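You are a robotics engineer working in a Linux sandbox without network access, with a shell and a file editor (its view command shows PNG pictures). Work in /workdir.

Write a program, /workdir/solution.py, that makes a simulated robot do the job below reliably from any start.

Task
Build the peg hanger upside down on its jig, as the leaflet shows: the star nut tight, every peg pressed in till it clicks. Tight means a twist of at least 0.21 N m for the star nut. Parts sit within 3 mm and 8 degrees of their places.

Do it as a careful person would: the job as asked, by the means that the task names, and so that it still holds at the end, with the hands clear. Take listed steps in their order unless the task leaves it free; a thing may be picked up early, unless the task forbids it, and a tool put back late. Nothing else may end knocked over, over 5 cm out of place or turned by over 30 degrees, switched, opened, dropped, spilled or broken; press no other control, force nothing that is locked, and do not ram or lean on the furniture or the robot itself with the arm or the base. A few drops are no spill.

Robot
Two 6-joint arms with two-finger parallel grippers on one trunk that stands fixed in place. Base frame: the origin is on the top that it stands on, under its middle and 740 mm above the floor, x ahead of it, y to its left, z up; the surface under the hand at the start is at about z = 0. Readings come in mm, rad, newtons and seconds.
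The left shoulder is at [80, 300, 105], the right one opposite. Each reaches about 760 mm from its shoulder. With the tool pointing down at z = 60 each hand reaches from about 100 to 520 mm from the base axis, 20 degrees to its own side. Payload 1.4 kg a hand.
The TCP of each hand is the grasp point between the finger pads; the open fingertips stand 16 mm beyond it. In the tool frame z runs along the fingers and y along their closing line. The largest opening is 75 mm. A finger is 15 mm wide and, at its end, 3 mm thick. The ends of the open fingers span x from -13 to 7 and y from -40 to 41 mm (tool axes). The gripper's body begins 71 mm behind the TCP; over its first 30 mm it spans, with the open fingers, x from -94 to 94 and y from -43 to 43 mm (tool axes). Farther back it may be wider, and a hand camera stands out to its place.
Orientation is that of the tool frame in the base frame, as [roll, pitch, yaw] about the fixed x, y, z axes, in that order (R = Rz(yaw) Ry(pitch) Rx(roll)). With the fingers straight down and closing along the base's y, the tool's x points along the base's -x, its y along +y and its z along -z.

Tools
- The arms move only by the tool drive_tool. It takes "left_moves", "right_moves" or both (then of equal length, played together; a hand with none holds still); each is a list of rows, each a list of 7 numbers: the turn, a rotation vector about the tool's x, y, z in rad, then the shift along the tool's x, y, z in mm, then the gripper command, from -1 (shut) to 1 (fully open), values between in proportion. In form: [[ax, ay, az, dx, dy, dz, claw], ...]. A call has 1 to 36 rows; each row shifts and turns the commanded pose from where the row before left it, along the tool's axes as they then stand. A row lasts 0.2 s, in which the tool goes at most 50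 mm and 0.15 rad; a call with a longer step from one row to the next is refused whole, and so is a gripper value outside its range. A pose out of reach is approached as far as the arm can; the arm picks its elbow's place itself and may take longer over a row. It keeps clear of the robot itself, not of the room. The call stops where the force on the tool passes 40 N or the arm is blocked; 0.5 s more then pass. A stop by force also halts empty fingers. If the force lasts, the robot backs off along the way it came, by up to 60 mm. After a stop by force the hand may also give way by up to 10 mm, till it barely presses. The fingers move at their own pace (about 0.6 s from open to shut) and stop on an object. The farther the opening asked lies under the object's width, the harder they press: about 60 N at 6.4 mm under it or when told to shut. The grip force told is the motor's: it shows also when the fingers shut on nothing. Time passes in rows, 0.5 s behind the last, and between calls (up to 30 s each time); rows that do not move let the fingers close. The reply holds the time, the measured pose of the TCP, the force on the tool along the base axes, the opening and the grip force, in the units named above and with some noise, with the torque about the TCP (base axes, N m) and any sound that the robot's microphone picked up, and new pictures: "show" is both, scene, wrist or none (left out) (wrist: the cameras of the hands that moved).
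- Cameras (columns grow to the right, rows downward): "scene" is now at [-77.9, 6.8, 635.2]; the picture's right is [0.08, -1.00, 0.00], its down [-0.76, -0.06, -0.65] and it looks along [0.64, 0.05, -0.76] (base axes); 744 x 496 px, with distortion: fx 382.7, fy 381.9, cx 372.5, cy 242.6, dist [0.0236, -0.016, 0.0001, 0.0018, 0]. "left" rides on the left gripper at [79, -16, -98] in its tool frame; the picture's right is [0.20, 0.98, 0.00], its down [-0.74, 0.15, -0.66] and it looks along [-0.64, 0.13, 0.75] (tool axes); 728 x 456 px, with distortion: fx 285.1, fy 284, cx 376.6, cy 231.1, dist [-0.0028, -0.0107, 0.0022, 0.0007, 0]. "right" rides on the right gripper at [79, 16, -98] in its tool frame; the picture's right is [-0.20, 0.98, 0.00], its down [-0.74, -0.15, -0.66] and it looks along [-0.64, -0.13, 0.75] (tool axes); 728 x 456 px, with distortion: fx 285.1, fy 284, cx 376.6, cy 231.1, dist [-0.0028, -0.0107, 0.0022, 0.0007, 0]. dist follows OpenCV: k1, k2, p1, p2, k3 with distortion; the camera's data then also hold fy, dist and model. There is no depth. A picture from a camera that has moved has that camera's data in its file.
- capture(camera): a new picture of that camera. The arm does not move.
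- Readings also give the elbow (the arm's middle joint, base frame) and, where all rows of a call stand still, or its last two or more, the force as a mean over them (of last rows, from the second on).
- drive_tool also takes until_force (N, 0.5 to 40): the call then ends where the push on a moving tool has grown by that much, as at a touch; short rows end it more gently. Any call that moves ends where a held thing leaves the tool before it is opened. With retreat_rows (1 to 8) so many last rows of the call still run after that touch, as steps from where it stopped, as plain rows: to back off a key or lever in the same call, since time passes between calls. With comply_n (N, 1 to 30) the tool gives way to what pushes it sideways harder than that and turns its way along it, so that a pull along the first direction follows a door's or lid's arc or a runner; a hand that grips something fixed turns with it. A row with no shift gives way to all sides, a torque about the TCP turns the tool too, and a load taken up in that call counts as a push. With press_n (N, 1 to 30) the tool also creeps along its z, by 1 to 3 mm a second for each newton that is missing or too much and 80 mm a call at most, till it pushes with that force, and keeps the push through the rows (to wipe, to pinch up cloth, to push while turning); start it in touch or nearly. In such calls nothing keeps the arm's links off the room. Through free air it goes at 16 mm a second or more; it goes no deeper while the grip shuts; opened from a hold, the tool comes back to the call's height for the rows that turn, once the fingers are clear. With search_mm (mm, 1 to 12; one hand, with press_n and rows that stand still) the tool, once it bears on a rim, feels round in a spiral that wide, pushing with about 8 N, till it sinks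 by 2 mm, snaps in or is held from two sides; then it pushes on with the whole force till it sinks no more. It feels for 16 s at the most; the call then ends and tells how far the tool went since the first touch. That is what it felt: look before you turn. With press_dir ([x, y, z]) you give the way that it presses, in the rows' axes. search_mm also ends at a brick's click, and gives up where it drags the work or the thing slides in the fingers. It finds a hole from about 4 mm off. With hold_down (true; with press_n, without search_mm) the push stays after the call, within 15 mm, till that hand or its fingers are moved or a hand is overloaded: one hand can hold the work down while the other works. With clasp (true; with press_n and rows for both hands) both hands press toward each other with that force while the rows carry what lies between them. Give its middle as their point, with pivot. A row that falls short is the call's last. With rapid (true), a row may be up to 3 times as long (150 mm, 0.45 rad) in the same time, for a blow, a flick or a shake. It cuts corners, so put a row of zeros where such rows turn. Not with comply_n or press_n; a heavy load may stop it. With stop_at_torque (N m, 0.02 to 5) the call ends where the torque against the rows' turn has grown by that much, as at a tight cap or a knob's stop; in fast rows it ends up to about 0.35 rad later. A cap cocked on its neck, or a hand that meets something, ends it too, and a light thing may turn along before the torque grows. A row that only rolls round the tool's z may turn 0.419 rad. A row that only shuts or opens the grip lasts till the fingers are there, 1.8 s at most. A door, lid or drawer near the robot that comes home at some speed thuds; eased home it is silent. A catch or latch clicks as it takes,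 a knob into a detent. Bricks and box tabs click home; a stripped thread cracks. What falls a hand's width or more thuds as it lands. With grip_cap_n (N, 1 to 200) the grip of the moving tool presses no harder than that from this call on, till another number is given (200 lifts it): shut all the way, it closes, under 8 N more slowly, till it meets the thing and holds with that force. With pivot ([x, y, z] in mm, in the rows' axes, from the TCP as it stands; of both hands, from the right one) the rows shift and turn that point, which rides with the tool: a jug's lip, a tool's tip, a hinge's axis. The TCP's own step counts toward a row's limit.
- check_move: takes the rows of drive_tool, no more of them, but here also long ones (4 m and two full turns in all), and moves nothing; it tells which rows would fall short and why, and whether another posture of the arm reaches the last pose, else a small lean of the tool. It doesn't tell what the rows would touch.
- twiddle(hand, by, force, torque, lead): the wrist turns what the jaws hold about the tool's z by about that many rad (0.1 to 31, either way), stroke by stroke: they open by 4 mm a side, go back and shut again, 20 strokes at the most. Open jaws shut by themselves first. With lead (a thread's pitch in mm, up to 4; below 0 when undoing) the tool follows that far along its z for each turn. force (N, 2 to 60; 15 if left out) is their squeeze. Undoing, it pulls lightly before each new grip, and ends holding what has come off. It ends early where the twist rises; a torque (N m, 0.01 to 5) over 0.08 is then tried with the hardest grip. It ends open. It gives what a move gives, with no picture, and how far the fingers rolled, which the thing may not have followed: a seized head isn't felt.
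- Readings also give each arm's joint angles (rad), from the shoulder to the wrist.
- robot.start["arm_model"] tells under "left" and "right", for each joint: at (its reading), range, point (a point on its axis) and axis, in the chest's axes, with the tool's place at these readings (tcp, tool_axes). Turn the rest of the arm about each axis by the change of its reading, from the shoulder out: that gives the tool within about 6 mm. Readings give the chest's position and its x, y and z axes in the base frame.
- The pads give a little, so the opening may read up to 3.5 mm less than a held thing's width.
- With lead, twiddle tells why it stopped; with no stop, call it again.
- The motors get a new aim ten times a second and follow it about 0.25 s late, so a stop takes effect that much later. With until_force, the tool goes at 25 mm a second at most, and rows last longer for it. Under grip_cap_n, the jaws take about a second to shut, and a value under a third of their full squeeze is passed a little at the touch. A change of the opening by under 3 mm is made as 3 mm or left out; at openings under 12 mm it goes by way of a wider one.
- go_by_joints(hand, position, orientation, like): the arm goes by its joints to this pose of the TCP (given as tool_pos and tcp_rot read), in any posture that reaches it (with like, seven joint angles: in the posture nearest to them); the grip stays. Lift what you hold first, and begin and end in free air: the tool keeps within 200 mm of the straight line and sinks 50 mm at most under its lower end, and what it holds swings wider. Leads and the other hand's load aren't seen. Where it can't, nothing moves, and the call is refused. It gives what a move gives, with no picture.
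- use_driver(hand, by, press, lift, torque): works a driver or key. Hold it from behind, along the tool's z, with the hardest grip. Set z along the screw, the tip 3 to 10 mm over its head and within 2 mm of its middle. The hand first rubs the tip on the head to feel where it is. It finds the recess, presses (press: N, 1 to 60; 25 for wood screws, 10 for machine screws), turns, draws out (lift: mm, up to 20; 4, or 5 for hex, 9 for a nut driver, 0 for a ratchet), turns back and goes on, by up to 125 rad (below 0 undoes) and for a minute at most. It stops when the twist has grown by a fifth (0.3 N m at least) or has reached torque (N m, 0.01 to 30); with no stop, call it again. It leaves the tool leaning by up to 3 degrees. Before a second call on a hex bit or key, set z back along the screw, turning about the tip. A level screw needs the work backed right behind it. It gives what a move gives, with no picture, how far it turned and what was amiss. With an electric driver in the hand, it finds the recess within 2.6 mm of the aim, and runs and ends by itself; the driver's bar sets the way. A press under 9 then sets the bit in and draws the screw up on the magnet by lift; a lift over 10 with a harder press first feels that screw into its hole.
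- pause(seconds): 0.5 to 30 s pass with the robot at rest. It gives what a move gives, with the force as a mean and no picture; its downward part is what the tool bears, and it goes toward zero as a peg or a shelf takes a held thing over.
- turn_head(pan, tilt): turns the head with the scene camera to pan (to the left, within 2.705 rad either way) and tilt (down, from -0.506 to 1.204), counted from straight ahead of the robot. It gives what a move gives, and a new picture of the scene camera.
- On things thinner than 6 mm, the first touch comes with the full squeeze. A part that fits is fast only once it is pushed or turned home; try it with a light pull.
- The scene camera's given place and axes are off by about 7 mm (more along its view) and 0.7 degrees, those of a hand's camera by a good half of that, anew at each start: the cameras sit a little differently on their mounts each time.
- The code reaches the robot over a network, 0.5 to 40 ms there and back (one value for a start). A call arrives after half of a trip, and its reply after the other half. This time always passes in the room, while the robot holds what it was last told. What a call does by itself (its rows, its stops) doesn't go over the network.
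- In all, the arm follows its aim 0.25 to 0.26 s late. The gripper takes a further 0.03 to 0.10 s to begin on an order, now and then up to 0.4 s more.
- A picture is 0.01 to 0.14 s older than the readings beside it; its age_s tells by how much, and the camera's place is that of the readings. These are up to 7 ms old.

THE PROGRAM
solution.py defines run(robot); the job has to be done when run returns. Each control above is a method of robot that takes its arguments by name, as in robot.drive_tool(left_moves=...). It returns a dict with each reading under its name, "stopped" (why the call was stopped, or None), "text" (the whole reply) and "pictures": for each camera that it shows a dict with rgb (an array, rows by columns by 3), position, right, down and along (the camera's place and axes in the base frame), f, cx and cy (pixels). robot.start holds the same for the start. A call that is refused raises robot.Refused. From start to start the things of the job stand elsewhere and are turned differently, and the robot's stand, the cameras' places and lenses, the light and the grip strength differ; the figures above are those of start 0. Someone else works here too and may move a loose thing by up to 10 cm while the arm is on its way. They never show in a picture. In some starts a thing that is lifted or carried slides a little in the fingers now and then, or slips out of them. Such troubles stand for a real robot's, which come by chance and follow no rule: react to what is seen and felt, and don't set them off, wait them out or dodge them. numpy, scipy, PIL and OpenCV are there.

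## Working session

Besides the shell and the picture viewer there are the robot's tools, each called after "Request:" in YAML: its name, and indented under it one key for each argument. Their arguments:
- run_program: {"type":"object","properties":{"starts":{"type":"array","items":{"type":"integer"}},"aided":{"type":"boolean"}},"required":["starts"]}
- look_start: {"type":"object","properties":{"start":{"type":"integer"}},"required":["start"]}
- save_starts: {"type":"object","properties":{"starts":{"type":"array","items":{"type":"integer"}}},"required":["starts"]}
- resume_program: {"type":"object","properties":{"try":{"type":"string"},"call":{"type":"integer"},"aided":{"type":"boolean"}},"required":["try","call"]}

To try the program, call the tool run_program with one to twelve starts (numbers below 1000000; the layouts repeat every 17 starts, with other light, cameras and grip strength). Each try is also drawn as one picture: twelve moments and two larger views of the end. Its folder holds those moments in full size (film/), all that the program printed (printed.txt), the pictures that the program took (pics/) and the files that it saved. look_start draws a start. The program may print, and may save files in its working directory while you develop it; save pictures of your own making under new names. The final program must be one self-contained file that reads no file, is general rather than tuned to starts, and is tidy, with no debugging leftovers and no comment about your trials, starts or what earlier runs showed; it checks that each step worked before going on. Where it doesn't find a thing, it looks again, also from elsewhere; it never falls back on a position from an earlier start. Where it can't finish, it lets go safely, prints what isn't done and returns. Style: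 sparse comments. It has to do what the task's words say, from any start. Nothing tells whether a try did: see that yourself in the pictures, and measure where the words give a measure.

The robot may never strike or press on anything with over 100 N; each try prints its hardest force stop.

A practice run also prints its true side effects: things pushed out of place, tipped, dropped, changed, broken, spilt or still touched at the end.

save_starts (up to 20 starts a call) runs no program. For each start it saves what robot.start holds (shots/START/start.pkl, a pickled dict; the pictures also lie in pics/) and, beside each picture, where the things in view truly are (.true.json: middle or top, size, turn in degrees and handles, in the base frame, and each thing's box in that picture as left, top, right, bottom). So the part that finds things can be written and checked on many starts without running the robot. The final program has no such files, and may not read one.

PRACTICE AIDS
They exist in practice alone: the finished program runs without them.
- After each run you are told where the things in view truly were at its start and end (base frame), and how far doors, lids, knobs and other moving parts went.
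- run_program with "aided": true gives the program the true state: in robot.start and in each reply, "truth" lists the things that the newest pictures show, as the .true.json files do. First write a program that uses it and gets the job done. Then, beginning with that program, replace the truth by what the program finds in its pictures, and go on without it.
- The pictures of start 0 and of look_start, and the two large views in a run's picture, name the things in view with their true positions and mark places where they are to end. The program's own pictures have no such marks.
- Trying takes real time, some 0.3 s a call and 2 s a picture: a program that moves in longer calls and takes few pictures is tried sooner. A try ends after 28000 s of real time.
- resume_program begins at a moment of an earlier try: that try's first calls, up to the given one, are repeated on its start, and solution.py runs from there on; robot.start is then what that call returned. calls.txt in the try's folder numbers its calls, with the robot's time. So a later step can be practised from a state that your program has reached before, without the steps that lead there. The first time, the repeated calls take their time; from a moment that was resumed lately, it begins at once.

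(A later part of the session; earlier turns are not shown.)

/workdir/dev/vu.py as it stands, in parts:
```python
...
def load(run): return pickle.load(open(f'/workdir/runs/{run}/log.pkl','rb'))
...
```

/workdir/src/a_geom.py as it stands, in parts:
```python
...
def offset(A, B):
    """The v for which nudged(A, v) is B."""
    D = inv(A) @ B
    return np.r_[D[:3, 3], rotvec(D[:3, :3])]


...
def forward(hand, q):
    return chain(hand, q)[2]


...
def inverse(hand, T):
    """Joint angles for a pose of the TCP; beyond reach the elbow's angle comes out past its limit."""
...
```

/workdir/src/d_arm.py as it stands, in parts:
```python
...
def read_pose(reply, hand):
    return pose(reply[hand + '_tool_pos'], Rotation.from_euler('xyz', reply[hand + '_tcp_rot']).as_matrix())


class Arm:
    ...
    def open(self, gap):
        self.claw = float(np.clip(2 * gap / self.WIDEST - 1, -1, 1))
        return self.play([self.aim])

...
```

```bash
cd /workdir; cut -c1-230 runs/008_start0/trace.txt
```

```text
[59] up t 73.5 q-q0 [ 0.9 -5.9  8.8 -4.9 -0.2 -0.9] aim-q0 [0.0 0.0 0.0 0.0 0.0 0.0] lag [-0.9  5.9 -8.8  4.9  0.2  0.9] D [-0.2  0.7  0.2] F [-5.9, 5.0, -4.9]
[60] zero t 74.3 q-q0 [ 0.4 -8.3 12.4 -8.1 -0.1 -0.4] aim-q0 [0.0 0.0 0.0 0.0 0.0 0.0] lag [ -0.4   8.3 -12.4   8.1   0.1   0.4] D [-0.3  0.5  0.4] F [-2.2, 2.2, -1.5]
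[61] zero t 75.0 q-q0 [ 0.4 -8.3 12.4 -8.1 -0.1 -0.4] aim-q0 [0.0 0.0 0.0 0.0 0.0 0.0] lag [ -0.4   8.3 -12.4   8.1   0.1   0.4] D [-0.3  0.5  0.4] F [-2.5, 2.8, -1.9]
[62] zero t 75.8 q-q0 [ 0.4 -8.3 12.4 -8.1 -0.1 -0.4] aim-q0 [0.0 0.0 0.0 0.0 0.0 0.0] lag [ -0.4   8.3 -12.4   8.1   0.1   0.4] D [-0.3  0.5  0.4] F [-1.6, 1.9, -2.2]
[63] zero t 76.5 q-q0 [ 0.4 -8.3 12.4 -8.1 -0.1 -0.4] aim-q0 [0.0 0.0 0.0 0.0 0.0 0.0] lag [ -0.4   8.3 -12.4   8.1   0.1   0.4] D [-0.3  0.5  0.4] F [-2.4, 2.4, -2.3]
[64] pause t 78.0 q-q0 [ 0.4 -8.3 12.4 -8.1 -0.1 -0.4] aim-q0 [0.0 0.0 0.0 0.0 0.0 0.0] lag [ -0.4   8.3 -12.4   8.1   0.1   0.4] D [-0.3  0.5  0.4] F [-3.0, 2.3, -2.8]
[65] pause t 79.6 q-q0 [ 0.4 -8.3 12.4 -8.1 -0.1 -0.4] aim-q0 [0.0 0.0 0.0 0.0 0.0 0.0] lag [ -0.4   8.3 -12.4   8.1   0.1   0.4] D [-0.3  0.5  0.4] F [-2.3, 2.8, -1.9]
[66] plus t 80.3 q-q0 [ 3.2  0.1  2.9  2.0 -0.4 -2.2] aim-q0 [1.5 1.5 1.5 1.5 1.5 1.5] lag [-1.7  1.4 -1.4 -0.5  1.9  3.7] D [0.1 0.7 0.2] F [-5.0, 3.6, -3.1]
[67] plus t 81.0 q-q0 [2.3 2.0 6.7 3.3 0.7 2.6] aim-q0 [3.0 3.0 3.0 3.0 3.0 3.0] lag [ 0.7  1.0 -3.7 -0.3  2.3  0.4] D [-1.0  0.0 -0.5] F [-2.2, 1.7, -2.6]
[68] plus t 81.8 q-q0 [ 3.3  1.5 12.8  0.6  0.6  1.6] aim-q0 [4.5 4.5 4.5 4.5 4.5 4.5] lag [ 1.2  3.0 -8.3  3.9  3.9  2.9] D [-1.1 -0.3 -0.9] F [4.0, -3.5, 4.0]
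[69] plus t 82.5 q-q0 [ 3.1  2.5 12.4  1.0  6.4  5.7] aim-q0 [6.0 6.0 6.0 6.0 6.0 6.0] lag [ 2.9  3.5 -6.4  5.0 -0.4  0.3] D [-0.8 -0.8 -0.1] F [-0.9, 0.0, 0.0]
[70] plus t 83.3 q-q0 [ 4.3  5.7 11.2  9.0  7.5  5.5] aim-q0 [7.5 7.5 7.5 7.5 7.5 7.5] lag [ 3.2  1.8 -3.7 -1.5  0.0  2.0] D [-1.6 -0.2 -0.2] F [-10.2, 8.3, -6.8]
[71] plus t 84.1 q-q0 [ 6.3  3.2 15.7  5.0  6.5  5.5] aim-q0 [9.0 9.0 9.0 9.0 9.0 9.0] lag [ 2.7  5.8 -6.7  4.0  2.5  3.5] D [-1.3 -0.8  0.7] F [7.0, -8.9, 4.4]
[72] plus t 84.8 q-q0 [ 8.9  4.8 18.8  7.3  6.8  6.9] aim-q0 [10.5 10.5 10.5 10.5 10.5 10.5] lag [ 1.6  5.7 -8.3  3.2  3.7  3.6] D [-1.4 -0.2  0.2] F [1.2, -1.6, 1.3]
[73] plus t 85.6 q-q0 [ 8.7 11.0 12.0 16.9  9.1  8.0] aim-q0 [12.0 12.0 12.0 12.0 12.0 12.0] lag [ 3.3  1.0  0.0 -4.9  2.9  4.0] D [-2.1 -0.4  0.3] F [-2.4, 2.4, -1.6]
[74] plus t 86.3 q-q0 [ 9.7 11.1 11.8 17.0  8.9  7.0] aim-q0 [13.5 13.5 13.5 13.5 13.5 13.5] lag [ 3.8  2.4  1.7 -3.5  4.6  6.5] D [-1.9 -1.1  1.3] F [-1.8, 1.0, -1.4]
[75] plus t 87.1 q-q0 [ 9.8 10.7 19.7 12.5 18.3  8.9] aim-q0 [15.0 15.0 15.0 15.0 15.0 15.0] lag [ 5.2  4.3 -4.7  2.5 -3.3  6.1] D [-1.2 -0.8  0.6] F [-2.3, 1.8, -1.2]
[76] minus t 87.8 q-q0 [10.3 14.9  8.1 20.8 16.5 10.4] aim-q0 [13.5 13.5 13.5 13.5 13.5 13.5] lag [ 3.2 -1.4  5.4 -7.3 -3.0  3.1] D [-1.1 -0.0  0.7] F [-4.3, 2.6, -2.7]
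[77] minus t 88.5 q-q0 [ 9.7 13.0 16.7 10.2 14.2  9.0] aim-q0 [12.0 12.0 12.0 12.0 12.0 12.0] lag [ 2.3 -1.0 -4.7  1.8 -2.2  3.0] D [-0.5 -0.1 -1.6] F [-4.0, 2.4, -2.7]
[78] minus t 89.3 q-q0 [ 8.7 12.4 13.9 11.6 14.4 10.0] aim-q0 [10.5 10.5 10.5 10.5 10.5 10.5] lag [ 1.8 -1.9 -3.4 -1.1 -3.9  0.5] D [-0.6  0.5 -1.6] F [-1.0, 0.5, -1.4]
[79] minus t 90.0 q-q0 [ 5.3 12.0  7.5 13.4 14.5 10.4] aim-q0 [9.0 9.0 9.0 9.0 9.0 9.0] lag [ 3.7 -3.0  1.5 -4.4 -5.5 -1.4] D [-1.0 -0.1 -0.9] F [-4.2, 6.1, -4.5]
[80] minus t 90.8 q-q0 [ 5.8 12.2  5.1 13.6 14.4  9.9] aim-q0 [7.5 7.5 7.5 7.5 7.5 7.5] lag [ 1.7 -4.7  2.4 -6.1 -6.9 -2.4] D [-0.4  0.8 -1.4] F [-2.0, 2.7, -2.9]
[81] minus t 91.5 q-q0 [ 6.4  7.5 14.2  1.2 10.4  5.4] aim-q0 [6.0 6.0 6.0 6.0 6.0 6.0] lag [-0.4 -1.5 -8.2  4.8 -4.4  0.6] D [ 0.5  0.8 -2.6] F [2.6, -1.5, 2.2]
[82] minus t 92.2 q-q0 [ 3.8  7.7 11.3  4.8 12.6  6.0] aim-q0 [4.5 4.5 4.5 4.5 4.5 4.5] lag [ 0.7 -3.2 -6.8 -0.3 -8.1 -1.5] D [-0.1  1.5 -3.0] F [-1.0, 1.5, -2.1]
[83] minus t 93.0 q-q0 [4.8 8.1 9.9 3.9 7.8 2.1] aim-q0 [3.0 3.0 3.0 3.0 3.0 3.0] lag [-1.8 -5.1 -6.9 -0.9 -4.8  0.9] D [ 0.2  1.9 -3.9] F [1.3, -0.4, -0.7]
[84] minus t 93.7 q-q0 [ 2.5 10.2 -1.0  7.7  7.8  2.4] aim-q0 [1.5 1.5 1.5 1.5 1.5 1.5] lag [-1.0 -8.7  2.5 -6.2 -6.3 -0.9] D [ 0.5  1.5 -3.0] F [-6.1, 6.1, -5.9]
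[85] minus t 94.5 q-q0 [ 1.6  4.8  6.8 -2.7  5.6  2.3] aim-q0 [0.0 0.0 0.0 0.0 0.0 0.0] lag [-1.6 -4.8 -6.8  2.7 -5.6 -2.3] D [ 0.9  1.3 -3.7] F [3.5, -0.9, 2.3]
[86] minus t 95.2 q-q0 [ 1.5  3.9  3.8 -2.7  2.2  0.4] aim-q0 [-1.5 -1.5 -1.5 -1.5 -1.5 -1.5] lag [-3.0 -5.4 -5.3  1.2 -3.7 -1.9] D [ 1.0  1.5 -3.6] F [7.8, -6.4, 4.6]
[87] minus t 96.0 q-q0 [ 1.0  1.6 -1.4 -0.2 -0.2 -0.9] aim-q0 [-3.0 -3.0 -3.0 -3.0 -3.0 -3.0] lag [-4.0 -4.6 -1.6 -2.8 -2.8 -2.1] D [ 0.9  2.0 -2.4] F [8.6, -8.7, 6.2]
[88] jump t 96.7 q-q0 [ 0.8 -0.7  7.8 -6.2  2.7 -1.7] aim-q0 [0.0 0.0 0.0 0.0 0.0 0.0] lag [-0.8  0.7 -7.8  6.2 -2.7  1.7] D [ 0.7  0.5 -1.6] F [-0.8, 0.7, -1.2]
[89] degauss t 99.0 q-q0 [-1.5 -0.7  2.8 -1.3  5.4  0.6] aim-q0 [0.0 0.0 0.0 0.0 0.0 0.0] lag [ 1.5  0.7 -2.8  1.3 -5.4 -0.6] D [ 0.0  0.3 -0.4] F [-0.1, 0.7, -0.2]
[90] degauss2 t 102.0 q-q0 [-1.1 -0.7 -2.2  4.8  3.1  0.2] aim-q0 [0.0 0.0 0.0 0.0 0.0 0.0] lag [ 1.1  0.7  2.2 -4.8 -3.1 -0.2] D [-0.6  0.6  0.8] F [-1.7, 1.4, -1.2]
[91] jump t 102.7 q-q0 [-3.8 -7.2  0.3  5.3  1.7 -2.1] aim-q0 [0.0 0.0 0.0 0.0 0.0 0.0] lag [ 3.8  7.2 -0.3 -5.3 -1.7  2.1] D [-2.1  0.2  2.8] F [-2.9, 3.4, 0.0]
[92] degauss t 105.1 q-q0 [-1.0 -1.9  7.2 -2.9 -0.3 -2.0] aim-q0 [0.0 0.0 0.0 0.0 0.0 0.0] lag [ 1.0  1.9 -7.2  2.9  0.3  2.0] D [-0.7  0.1 -1.0] F [0.9, -1.3, 0.2]
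[93] degauss2 t 108.0 q-q0 [-1.7 -2.7 11.4 -4.3  2.3  0.7] aim-q0 [0.0 0.0 0.0 0.0 0.0 0.0] lag [  1.7   2.7 -11.4   4.3  -2.3  -0.7] D [-1.0  0.4 -1.7] F [0.4, 0.4, 0.6]
[94] jump t 108.7 q-q0 [-0.6  3.9  0.3  9.0 -1.4 -4.8] aim-q0 [0.0 0.0 0.0 0.0 0.0 0.0] lag [ 0.6 -3.9 -0.3 -9.0  1.4  4.8] D [-1.7  1.1 -1.9] F [7.2, -7.0, 4.6]
[95] degauss t 111.2 q-q0 [-4.9  5.1 -9.6 10.8  0.8  0.3] aim-q0 [0.0 0.0 0.0 0.0 0.0 0.0] lag [  4.9  -5.1   9.6 -10.8  -0.8  -0.3] D [-1.9 -1.0  0.2] F [3.0, -2.7, 1.7]
[96] degauss2 t 114.1 q-q0 [-0.5  1.0  7.9 -2.7  1.2 -2.0] aim-q0 [0.0 0.0 0.0 0.0 0.0 0.0] lag [ 0.5 -1.0 -7.9  2.7 -1.2  2.0] D [-0.4  0.5 -2.4] F [2.1, -1.7, 0.7]
[97] jump t 115.0 q-q0 [-4.7 -0.2 17.5 -7.1  3.3  1.9] aim-q0 [0.0 0.0 0.0 0.0 0.0 0.0] lag [  4.7   0.2 -17.5   7.1  -3.3  -1.9] D [-1.9 -0.5 -4.4] F [-8.6, 6.9, -7.4]
[98] degauss t 117.3 q-q0 [-1.9 -0.8 11.7 -7.7  3.0 -2.8] aim-q0 [0.0 0.0 0.0 0.0 0.0 0.0] lag [  1.9   0.8 -11.7   7.7  -3.0   2.8] D [-0.2 -0.1 -2.6] F [1.9, -1.6, 1.2]
[99] degauss2 t 120.2 q-q0 [-2.4 -3.0 18.8 -6.5  3.7  3.4] aim-q0 [0.0 0.0 0.0 0.0 0.0 0.0] lag [  2.4   3.0 -18.8   6.5  -3.7  -3.4] D [-1.6  0.7 -3.6] F [-1.3, 1.3, -2.3]
[100] jump t 121.2 q-q0 [-0.2 -3.2 14.5 -8.5  7.6  1.9] aim-q0 [0.0 0.0 0.0 0.0 0.0 0.0] lag [  0.2   3.2 -14.5   8.5  -7.6  -1.9] D [ 0.4  1.2 -2.3] F [-8.8, 8.0, -6.7]
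[101] degauss t 123.7 q-q0 [ 1.2 -2.7 13.1 -5.7  2.1  0.5] aim-q0 [0.0 0.0 0.0 0.0 0.0 0.0] lag [ -1.2   2.7 -13.1   5.7  -2.1  -0.5] D [-0.1  1.3 -2.2] F [-8.8, 6.7, -6.7]
[102] degauss2 t 126.7 q-q0 [-2.7 -0.2  1.8  1.2  3.0 -0.6] aim-q0 [0.0 0.0 0.0 0.0 0.0 0.0] lag [ 2.7  0.2 -1.8 -1.2 -3.0  0.6] D [-0.9 -0.1 -0.4] F [-3.0, 2.0, -0.9]
[104] ramp up t 129.7 q-q0 [-6.6 -5.3  3.1 -5.1 -0.5 -5.5] aim-q0 [0.0 0.0 0.0 0.0 0.0 0.0] lag [ 6.6  5.3 -3.1  5.1  0.5  5.5] D [-1.5 -2.3  1.5] F [0.3, -2.5, 1.5]
[106] ramp up t 132.8 q-q0 [-5.1 -6.3  8.9 -4.9 -2.5 -2.0] aim-q0 [0.0 0.0 0.0 0.0 0.0 0.0] lag [ 5.1  6.3 -8.9  4.9  2.5  2.0] D [-2.2 -1.5  0.4] F [-3.9, 2.7, -2.2]
[108] ramp up t 136.0 q-q0 [-4.3 -6.0  7.2 -3.5 -3.0 -3.8] aim-q0 [0.0 0.0 0.0 0.0 0.0 0.0] lag [ 4.3  6.0 -7.2  3.5  3.0  3.8] D [-2.0 -1.2  0.7] F [1.0, -1.0, 0.1]
[110] ramp up t 139.1 q-q0 [-4.1 -5.3  2.0 -1.0 -2.6 -6.0] aim-q0 [0.0 0.0 0.0 0.0 0.0 0.0] lag [ 4.1  5.3 -2.0  1.0  2.6  6.0] D [-1.6 -1.2  1.7] F [0.9, -2.1, 2.1]
[112] ramp up t 142.2 q-q0 [-3.5 -8.0  9.7 -6.0 -3.7 -6.6] aim-q0 [0.0 0.0 0.0 0.0 0.0 0.0] lag [ 3.5  8.0 -9.7  6.0  3.7  6.6] D [-1.7 -1.0  0.9] F [-4.7, 4.9, -3.1]
[114] ramp down t 145.2 q-q0 [2.5 3.3 5.8 2.5 3.0 4.2] aim-q0 [0.0 0.0 0.0 0.0 0.0 0.0] lag [-2.5 -3.3 -5.8 -2.5 -3.0 -4.2] D [-0.1  2.0 -3.0] F [2.3, -0.9, 1.1]
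[116] ramp down t 148.3 q-q0 [ 4.7 11.6  0.5  6.7  7.1  4.0] aim-q0 [0.0 0.0 0.0 0.0 0.0 0.0] lag [ -4.7 -11.6  -0.5  -6.7  -7.1  -4.0] D [ 1.2  3.0 -5.1] F [-8.5, 6.0, -6.7]
[118] ramp down t 151.6 q-q0 [ 3.3  1.1 14.7 -2.1  2.2  0.5] aim-q0 [0.0 0.0 0.0 0.0 0.0 0.0] lag [ -3.3  -1.1 -14.7   2.1  -2.2  -0.5] D [-0.2  2.6 -4.3] F [-2.3, 1.4, -0.9]
[120] ramp down t 154.8 q-q0 [ 0.5  4.5 12.8 -1.6  3.9  3.2] aim-q0 [0.0 0.0 0.0 0.0 0.0 0.0] lag [ -0.5  -4.5 -12.8   1.6  -3.9  -3.2] D [-0.6  1.6 -5.2] F [-1.2, 2.9, -3.0]
[122] ramp down t 157.9 q-q0 [-0.0  2.1 12.0 -2.4  4.5  5.6] aim-q0 [0.0 0.0 0.0 0.0 0.0 0.0] lag [  0.0  -2.1 -12.0   2.4  -4.5  -5.6] D [-0.6  1.3 -4.0] F [0.6, 0.1, -1.2]
[122] real 128
```

```bash
cd /workdir; cat > /tmp/a1.py <<'EOF'
exec(open('/workdir/dev/vu.py').read())
C=pickle.load(open('runs/008_start0/calls.pkl','rb'))
print(C[1][2].keys())
print(C[1][2]['text'])
for tool,kw,r in C[:34]:
    if 'left_tool_pos' not in r: continue
    T=read_pose(r,'left'); q=inverse('left',T); qj=np.array(r['left_joint angles'])
    F=forward('left',qj)
    print(tool[:5], r['t'], (q-qj)*1000, offset(F,T)*[1,1,1,1e3,1e3,1e3], qj)
EOF
python /tmp/a1.py
```

```text
dict_keys(['stopped', 'text', 't', 'left_tool_pos', 'left_tcp_rot', 'left_force', 'left_moment', 'left_finger_gap', 'left_grasp_force', 'left_joint angles', 'left_elbow', 'right_tool_pos', 'right_tcp_rot', 'right_force', 'right_moment', 'right_finger_gap', 'right_grasp_force', 'right_joint angles', 'right_elbow', "left joints allow a turn about the tool's z of", 'chest position', 'chest axes', 'head pan, tilt'])
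t: 73.5
left_tool_pos: [366.5, 13.1, 155.8]
left_tcp_rot: [3.14, 0.22, 2.372]
left_force: [-5.9, 5.0, -4.9]
left_moment: [-0.09, -0.04, 0.0]
left_finger_gap: 15.0
left_grasp_force: 59.8
left_joint angles: [0.752, 0.604, 0.0, 0.895, 1.422, 1.569, -0.016]
left_elbow: [184.1, 184.1, 322.0]
right_tool_pos: [277.6, -401.7, 251.4]
right_tcp_rot: [-3.14, 0.52, 2.702]
right_force: [-0.2, -0.6, 0.1]
right_moment: [-0.03, 0.02, 0.0]
right_finger_gap: 75.0
right_grasp_force: 0.0
right_joint angles: [-0.436, -0.307, 0.0, 1.6, 1.33, 1.574, 0.003]
right_elbow: [5.9, -275.1, 357.0]
left joints allow a turn about the tool's z of: [2.094, -2.094]
chest position: [-0.1, 0.0, 105.0]
chest axes: [[1.0, 0.0, 0.0], [0.0, 1.0, 0.0], [0.0, 0.0, 1.0]]
head pan, tilt: [0.501, 0.869]Traceback (most recent call last):
  File "/tmp/a1.py", line 9, in <module>
    print(tool[:5], r['t'], (q-qj)*1000, offset(F,T)*[1,1,1,1e3,1e3,1e3], qj)
                             ~^~~
ValueError: operands could not be broadcast together with shapes (6,) (7,) 
```

```bash
cd /workdir; cat > /tmp/a1.py <<'EOF'
exec(open('/workdir/dev/vu.py').read())
np.set_printoptions(precision=1,floatmode='fixed')
C=pickle.load(open('runs/008_start0/calls.pkl','rb'))
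q0=None
for tool,kw,r in C[:50]:
    if 'left_tool_pos' not in r: continue
    T=read_pose(r,'left'); q=inverse('left',T); qj=np.array(r['left_joint angles'])
    if q0 is None: q0,qj0=q,qj; print(q*1000,qj*1000)
    print(tool[:5], r['t'], (q-q0)*1000, (qj-qj0)*1000, r['left_elbow'], r['left_tcp_rot'], r['right_tcp_rot'],r['right_tool_pos'])
EOF
python /tmp/a1.py; cat dev/kin.py | head -70
```

```text
[-754.2  571.7 -501.6 -288.0   -1.7  -15.1] [ 754.0  572.0    0.0 1066.0 1285.0 1569.0  -16.0]
pause 71.8 [0.0 0.0 0.0 0.0 0.0 0.0] [0.0 0.0 0.0 0.0 0.0 0.0 0.0] [179.1, 188.0, 327.1] [3.14, 0.218, 2.372] [-3.14, 0.52, 2.702] [277.6, -401.7, 251.4]
drive 73.5 [   0.9   34.6 -178.7  142.1   -0.2   -0.9] [  -2.0   32.0    0.0 -171.0  137.0    0.0    0.0] [184.1, 184.1, 322.0] [3.14, 0.22, 2.372] [-3.14, 0.52, 2.702] [277.6, -401.7, 251.4]
drive 74.3 [   0.4   32.2 -175.2  139.0   -0.1   -0.4] [   0.0   32.0    0.0 -171.0  137.0    0.0    0.0] [184.1, 184.1, 322.0] [3.14, 0.222, 2.372] [-3.14, 0.52, 2.702] [277.6, -401.7, 251.4]
drive 75.0 [   0.4   32.2 -175.2  139.0   -0.1   -0.4] [   0.0   32.0    0.0 -171.0  137.0    0.0    0.0] [184.1, 184.1, 322.0] [3.14, 0.222, 2.372] [-3.14, 0.52, 2.702] [277.6, -401.7, 251.4]
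drive 75.8 [   0.4   32.2 -175.2  139.0   -0.1   -0.4] [   0.0   32.0    0.0 -171.0  137.0    0.0    0.0] [184.1, 184.1, 322.0] [3.14, 0.222, 2.372] [-3.14, 0.52, 2.702] [277.6, -401.7, 251.4]
drive 76.5 [   0.4   32.2 -175.2  139.0   -0.1   -0.4] [   0.0   32.0    0.0 -171.0  137.0    0.0    0.0] [184.1, 184.1, 322.0] [3.14, 0.222, 2.372] [-3.14, 0.52, 2.702] [277.6, -401.7, 251.4]
pause 78.0 [   0.4   32.2 -175.2  139.0   -0.1   -0.4] [   0.0   32.0    0.0 -171.0  137.0    0.0    0.0] [184.1, 184.1, 322.0] [3.14, 0.222, 2.372] [-3.14, 0.52, 2.702] [277.6, -401.7, 251.4]
pause 79.6 [   0.4   32.2 -175.2  139.0   -0.1   -0.4] [   0.0   32.0    0.0 -171.0  137.0    0.0    0.0] [184.1, 184.1, 322.0] [3.14, 0.222, 2.372] [-3.14, 0.52, 2.702] [277.6, -401.7, 251.4]
drive 80.3 [   3.2   40.7 -184.6  149.0   -0.4   -2.2] [  -4.0   39.0    0.0 -179.0  144.0    0.0   -1.0] [185.2, 183.1, 320.9] [3.14, 0.213, 2.373] [-3.14, 0.52, 2.702] [277.6, -401.6, 251.4]
drive 81.0 [   2.3   42.6 -180.9  150.3    0.7    2.6] [  -2.0   42.0    0.0 -178.0  148.0    2.0    4.0] [186.1, 181.8, 321.0] [3.14, 0.206, 2.377] [-3.14, 0.52, 2.702] [277.6, -401.7, 251.4]
drive 81.8 [   3.3   42.1 -174.7  147.7    0.6    1.6] [  -4.0   41.0    0.0 -169.0  144.0    0.0    4.0] [186.0, 183.1, 320.8] [3.14, 0.203, 2.377] [-3.14, 0.52, 2.702] [277.6, -401.7, 251.4]
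drive 82.5 [   3.1   43.1 -175.1  148.0    6.4    5.7] [  -2.0   41.0    0.0 -169.0  144.0    7.0    6.0] [186.0, 183.1, 320.8] [3.135, 0.202, 2.381] [-3.14, 0.52, 2.702] [277.6, -401.7, 251.4]
drive 83.3 [   4.3   46.3 -176.4  156.0    7.5    5.5] [  -4.0   48.0    0.0 -176.0  155.0    7.0    7.0] [187.0, 182.1, 320.1] [3.134, 0.192, 2.382] [-3.14, 0.52, 2.702] [277.6, -401.6, 251.4]
drive 84.1 [   6.3   43.8 -171.8  152.0    6.5    5.5] [  -5.0   46.0    0.0 -172.0  151.0    7.0    7.0] [187.0, 182.1, 320.1] [3.135, 0.194, 2.384] [-3.14, 0.52, 2.702] [277.6, -401.7, 251.4]
drive 84.8 [   8.9   45.4 -168.7  154.3    6.8    6.9] [  -9.0   46.0    0.0 -167.0  151.0    7.0    9.0] [187.0, 182.7, 319.9] [3.135, 0.187, 2.388] [-3.14, 0.52, 2.702] [277.6, -401.7, 251.4]
drive 85.6 [   8.7   51.6 -175.6  163.9    9.1    8.0] [  -9.0   51.0    0.0 -172.0  162.0    9.0    9.0] [188.0, 182.0, 319.0] [3.133, 0.178, 2.389] [-3.14, 0.52, 2.702] [277.6, -401.7, 251.4]
drive 86.3 [   9.7   51.7 -175.7  164.0    8.9    7.0] [ -10.0   51.0    0.0 -171.0  160.0    9.0    9.0] [188.0, 182.0, 319.0] [3.133, 0.178, 2.389] [-3.14, 0.52, 2.702] [277.6, -401.7, 251.4]
drive 87.1 [   9.8   51.2 -167.8  159.5   18.3    8.9] [ -10.0   53.0    0.0 -169.0  160.0   18.0    9.0] [188.0, 182.0, 319.0] [3.124, 0.175, 2.391] [-3.14, 0.52, 2.702] [277.6, -401.7, 251.4]
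drive 87.8 [  10.3   55.5 -179.4  167.9   16.5   10.4] [  -9.0   55.0    0.0 -174.0  165.0   18.0   13.0] [188.0, 182.0, 319.0] [3.126, 0.174, 2.393] [-3.14, 0.52, 2.702] [277.6, -401.7, 251.4]
drive 88.5 [   9.7   53.5 -170.9  157.3   14.2    9.0] [  -9.0   53.0    0.0 -167.0  155.0   16.0   11.0] [188.0, 182.0, 319.0] [3.128, 0.178, 2.391] [-3.14, 0.52, 2.702] [277.6, -401.7, 251.4]
drive 89.3 [   8.7   53.0 -173.7  158.6   14.4   10.0] [  -9.0   53.0    0.0 -171.0  157.0   14.0   11.0] [188.0, 182.0, 319.0] [3.128, 0.18, 2.391] [-3.14, 0.52, 2.702] [277.6, -401.7, 251.4]
drive 90.0 [   5.3   52.6 -180.1  160.4   14.5   10.4] [  -5.0   53.0    0.0 -179.0  160.0   14.0   11.0] [188.0, 181.1, 319.0] [3.128, 0.185, 2.388] [-3.14, 0.52, 2.702] [277.5, -401.7, 251.4]
drive 90.8 [   5.8   52.7 -182.4  160.6   14.4    9.9] [  -5.0   53.0    0.0 -181.0  160.0   14.0   11.0] [188.0, 181.1, 319.0] [3.128, 0.187, 2.388] [-3.14, 0.52, 2.702] [277.6, -401.7, 251.4]
drive 91.5 [   6.4   48.0 -173.4  148.3   10.4    5.4] [  -5.0   48.0    0.0 -171.0  146.0   11.0    6.0] [187.0, 181.9, 319.8] [3.131, 0.195, 2.384] [-3.14, 0.52, 2.702] [277.6, -401.7, 251.4]
drive 92.2 [   3.8   48.2 -176.2  151.9   12.6    6.0] [  -4.0   49.0    0.0 -174.0  151.0   11.0    7.0] [187.0, 181.9, 319.8] [3.129, 0.194, 2.382] [-3.14, 0.52, 2.702] [277.6, -401.7, 251.4]
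drive 93.0 [   4.8   48.6 -177.7  150.9    7.8    2.1] [  -5.0   48.0    0.0 -174.0  148.0    9.0    4.0] [187.0, 181.9, 319.8] [3.133, 0.196, 2.379] [-3.14, 0.52, 2.702] [277.6, -401.7, 251.4]
drive 93.7 [   2.5   50.8 -188.6  154.7    7.8    2.4] [  -2.0   49.0    0.0 -185.0  151.0    9.0    4.0] [187.1, 180.7, 320.0] [3.133, 0.201, 2.377] [-3.14, 0.52, 2.702] [277.6, -401.7, 251.4]
drive 94.5 [   1.6   45.4 -180.8  144.4    5.6    2.3] [  -2.0   44.0    0.0 -178.0  143.0    5.0    2.0] [186.1, 182.0, 320.0] [3.135, 0.209, 2.376] [-3.14, 0.52, 2.702] [277.6, -401.7, 251.4]
drive 95.2 [   1.5   44.5 -183.8  144.3    2.2    0.4] [  -2.0   44.0    0.0 -179.0  141.0    2.0    0.0] [186.0, 182.1, 321.0] [3.138, 0.213, 2.374] [-3.14, 0.52, 2.702] [277.6, -401.7, 251.4]
drive 96.0 [   1.0   42.1 -188.9  146.8   -0.2   -0.9] [   0.0   41.0    0.0 -183.0  143.0    0.0    0.0] [185.0, 182.9, 321.0] [3.14, 0.218, 2.372] [-3.14, 0.52, 2.702] [277.6, -401.7, 251.4]
drive 96.7 [   2.0   38.6 -173.4  141.9   -2.7    1.9] [  -2.0   37.0    0.0 -169.0  139.0   -3.0    2.0] [185.0, 182.9, 321.0] [-3.14, 0.211, 2.376] [-3.14, 0.52, 2.702] [277.5, -401.7, 251.4]
drive 99.0 [  -0.3   38.6 -178.4  146.8    0.0    4.2] [   0.0   37.0    0.0 -172.0  143.0    0.0    4.0] [185.0, 182.9, 322.2] [3.141, 0.211, 2.376] [-3.14, 0.52, 2.702] [277.6, -401.7, 251.4]
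drive 102.0 [   0.1   38.5 -183.4  152.9   -2.3    3.8] [   0.0   41.0    0.0 -183.0  153.0   -3.0    4.0] [185.1, 182.1, 321.1] [-3.14, 0.21, 2.376] [-3.14, 0.52, 2.702] [277.6, -401.7, 251.4]
drive 102.7 [   0.9   40.2 -177.6  140.3    5.4    6.0] [  -2.0   41.0    0.0 -178.0  139.0    5.0    7.0] [185.1, 182.1, 321.1] [3.136, 0.215, 2.379] [-3.14, 0.52, 2.702] [277.6, -401.7, 251.4]
drive 105.1 [   3.7   45.6 -170.7  132.1    3.4    6.1] [  -4.0   46.0    0.0 -169.0  132.0    4.0    7.0] [187.0, 182.1, 320.0] [3.138, 0.211, 2.382] [-3.14, 0.52, 2.702] [277.6, -401.7, 251.4]
drive 108.0 [   3.0   44.7 -166.4  130.7    6.0    8.7] [  -4.0   44.0    0.0 -164.0  129.0    5.0    9.0] [186.0, 182.0, 320.0] [3.136, 0.209, 2.384] [-3.14, 0.52, 2.702] [277.6, -401.7, 251.4]
drive 108.7 [   6.0   46.1 -181.7  119.6   20.2   14.7] [  -5.0   44.0    0.0 -176.0  116.0   21.0   16.0] [187.1, 182.0, 320.1] [3.123, 0.234, 2.393] [-3.14, 0.52, 2.702] [277.6, -401.6, 251.4]
drive 111.2 [   1.7   47.3 -191.6  121.4   22.5   19.8] [  -2.0   46.0    0.0 -188.0  118.0   23.0   21.0] [186.2, 182.0, 320.1] [3.122, 0.241, 2.394] [-3.14, 0.52, 2.702] [277.6, -401.7, 251.4]
drive 114.1 [   6.1   43.2 -174.1  107.9   22.9   17.5] [  -5.0   41.0    0.0 -167.0  103.0   23.0   19.0] [186.2, 182.9, 321.0] [3.121, 0.241, 2.396] [-3.14, 0.52, 2.702] [277.6, -401.7, 251.4]
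drive 115.0 [  22.3   16.5 -160.3   97.9   20.5   19.2] [ -23.0   16.0    0.0 -158.0   96.0   21.0   19.0] [184.1, 189.1, 325.0] [3.124, 0.264, 2.414] [-3.14, 0.52, 2.704] [277.7, -401.5, 251.4]
drive 117.3 [  25.1   15.8 -166.1   97.3   20.2   14.6] [ -24.0   18.0    0.0 -167.0   97.0   21.0   16.0] [184.0, 188.9, 323.9] [3.123, 0.271, 2.412] [-3.14, 0.52, 2.702] [277.6, -401.7, 251.4]
drive 120.2 [  24.6   13.6 -159.0   98.4   20.9   20.8] [ -24.0   14.0    0.0 -158.0   97.0   21.0   21.0] [183.8, 188.9, 325.0] [3.124, 0.265, 2.418] [-3.14, 0.52, 2.702] [277.6, -401.7, 251.4]
drive 121.2 [  20.3   11.7 -146.7  103.0    8.4   19.2] [ -21.0   13.0    0.0 -146.0  103.0    9.0   21.0] [183.0, 189.0, 325.1] [3.136, 0.25, 2.412] [-3.14, 0.52, 2.702] [277.6, -401.7, 251.4]
drive 123.7 [  21.7   12.2 -148.0  105.9    2.9   17.8] [ -21.0   13.0    0.0 -146.0  104.0    4.0   19.0] [183.0, 189.0, 325.1] [-3.142, 0.248, 2.412] [-3.14, 0.52, 2.702] [277.6, -401.6, 251.4]
drive 126.7 [  17.8   14.7 -159.4  112.7    3.8   16.7] [ -17.0   14.0    0.0 -155.0  110.0    4.0   18.0] [183.0, 189.0, 325.1] [3.14, 0.25, 2.407] [-3.14, 0.52, 2.702] [277.6, -401.7, 251.4]
drive 127.4 [   1.0   -1.5 -159.2   85.9  -13.7    2.2] [  -2.0   -3.0    0.0 -155.0   83.0  -14.0    2.0] [178.9, 189.0, 327.0] [-3.13, 0.293, 2.375] [-3.14, 0.52, 2.702] [277.6, -401.7, 251.4]
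drive 129.7 [  13.9    9.6 -158.1  106.4    0.3   11.9] [ -14.0   11.0    0.0 -157.0  106.0    2.0   13.0] [181.9, 189.0, 326.0] [-3.141, 0.26, 2.398] [-3.14, 0.52, 2.702] [277.6, -401.7, 251.4]
drive 130.5 [   0.0    1.7 -169.9   91.4  -14.3    0.3] [   0.0    2.0    0.0 -167.0   89.0  -14.0    2.0] [179.1, 188.0, 327.0] [-3.13, 0.295, 2.372] [-3.14, 0.52, 2.702] [277.5, -401.7, 251.4]
drive 132.8 [  15.4    8.7 -152.3  106.6   -1.8   15.3] [ -16.0    9.0    0.0 -150.0  104.0   -2.0   16.0] [181.8, 188.9, 325.9] [-3.138, 0.255, 2.403] [-3.14, 0.52, 2.702] [277.6, -401.7, 251.4]
drive 133.7 [   2.0   -0.4 -177.1   93.7  -13.4    0.4] [  -2.0    0.0    0.0 -176.0   94.0  -14.0    0.0] [178.9, 189.1, 326.9] [-3.131, 0.302, 2.374] [-3.14, 0.52, 2.702] [277.5, -401.7, 251.4]
import numpy as np
from scipy.spatial.transform import Rotation as Rot

BASE = {'left': np.array([60., 300, 0]), 'right': np.array([60., -300, 0])}
SIDE = {'left': 1., 'right': -1.}
FLIP = np.diag([-1., 1, -1])
LO = np.array([-2.55, -1.5359, -1.5359, -3.1067, -1.5359, -2.0595])
HI = np.array([2.55, 2.0595, 1.4835, -0.0349, 1.5359, 2.0595])

def rx(a):
    c, s = np.cos(a), np.sin(a); return np.array([[1, 0, 0], [0, c, -s], [0, s, c]])
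def ry(a):
    c, s = np.cos(a), np.sin(a); return np.array([[c, 0, s], [0, 1, 0], [-s, 0, c]])
def rz(a):
    c, s = np.cos(a), np.sin(a); return np.array([[c, -s, 0], [s, c, 0], [0, 0, 1]])

def joints_of(r, h):
    q, s = r[h+'_joint angles'], SIDE[h]
    return np.array([-s*q[0], q[1], q[3]-np.pi/2, q[4]-np.pi/2, s*(q[5]-np.pi/2), s*q[6]])

def fk(h, q):
    R = rz(q[0]); p = BASE[h] + R @ [20, 0, 105]
    R = R @ ry(q[1]); p = p + R @ [0, 0, 264]
    R = R @ ry(q[2]); p = p + R @ [245, 0, 60]
    R = R @ ry(q[3]); p = p + R @ [0, 0, -74]
    R = R @ rx(q[4]) @ rz(q[5])
    return p + R @ [-44, 0, -166.3], R @ FLIP

def ik(h, p, R):
    w = p - R @ [44, 0, 166.3] - BASE[h]
    a = np.arctan2(w[1], w[0])
    M = rz(-a) @ R @ FLIP
    q5 = np.arcsin(np.clip(-M[1, 2], -1, 1))
    phi = np.arctan2(M[0, 2], M[2, 2])
    q6 = np.arctan2(M[1, 0], M[1, 1])
    x = np.hypot(w[0], w[1]) - 20 + 74*np.sin(phi); z = w[2] - 105 + 74*np.cos(phi)
    l1, l2 = 264., np.hypot(245, 60)
    d2 = x*x + z*z
    c = (d2 - l1*l1 - l2*l2) / (2*l1*l2)
    if abs(c) > 1: return None
    e = np.arccos(c)
    q2 = np.arctan2(x, z) - np.arctan2(l2*np.sin(e), l1 + l2*c)
    q3 = e - np.arctan2(245, 60)
    return np.array([a, q2, q3, phi-q2-q3, q5, q6])

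def margin(q):
    if q is None: return -1.
    return min(np.min(q-LO), np.min(HI-q), q[2]+np.arctan2(245, 60)-0.25)

def down(yaw=0.0, lean=0.0):
    return rz(yaw) @ ry(-lean) @ FLIP

def jac(h, q):
    R = rz(q[0]); ax = [R[:, 2]]; pt = [BASE[h]]
    p = BASE[h] + R @ [20, 0, 105]
    for i, d in ((1, [0, 0, 264]), (2, [245, 0, 60]), (3, [0, 0, -74])):
        ax.append(R[:, 1]); pt.append(p); R = R @ ry(q[i]); p = p + R @ d
    ax.append(R[:, 0]); pt.append(p); R = R @ rx(q[4])
    ax.append(R[:, 2]); pt.append(p); R = R @ rz(q[5])
    p = p + R @ [-44, 0, -166.3]
    ax = np.array(ax)
    return np.vstack([np.cross(ax, p-np.array(pt)).T, ax.T])
```

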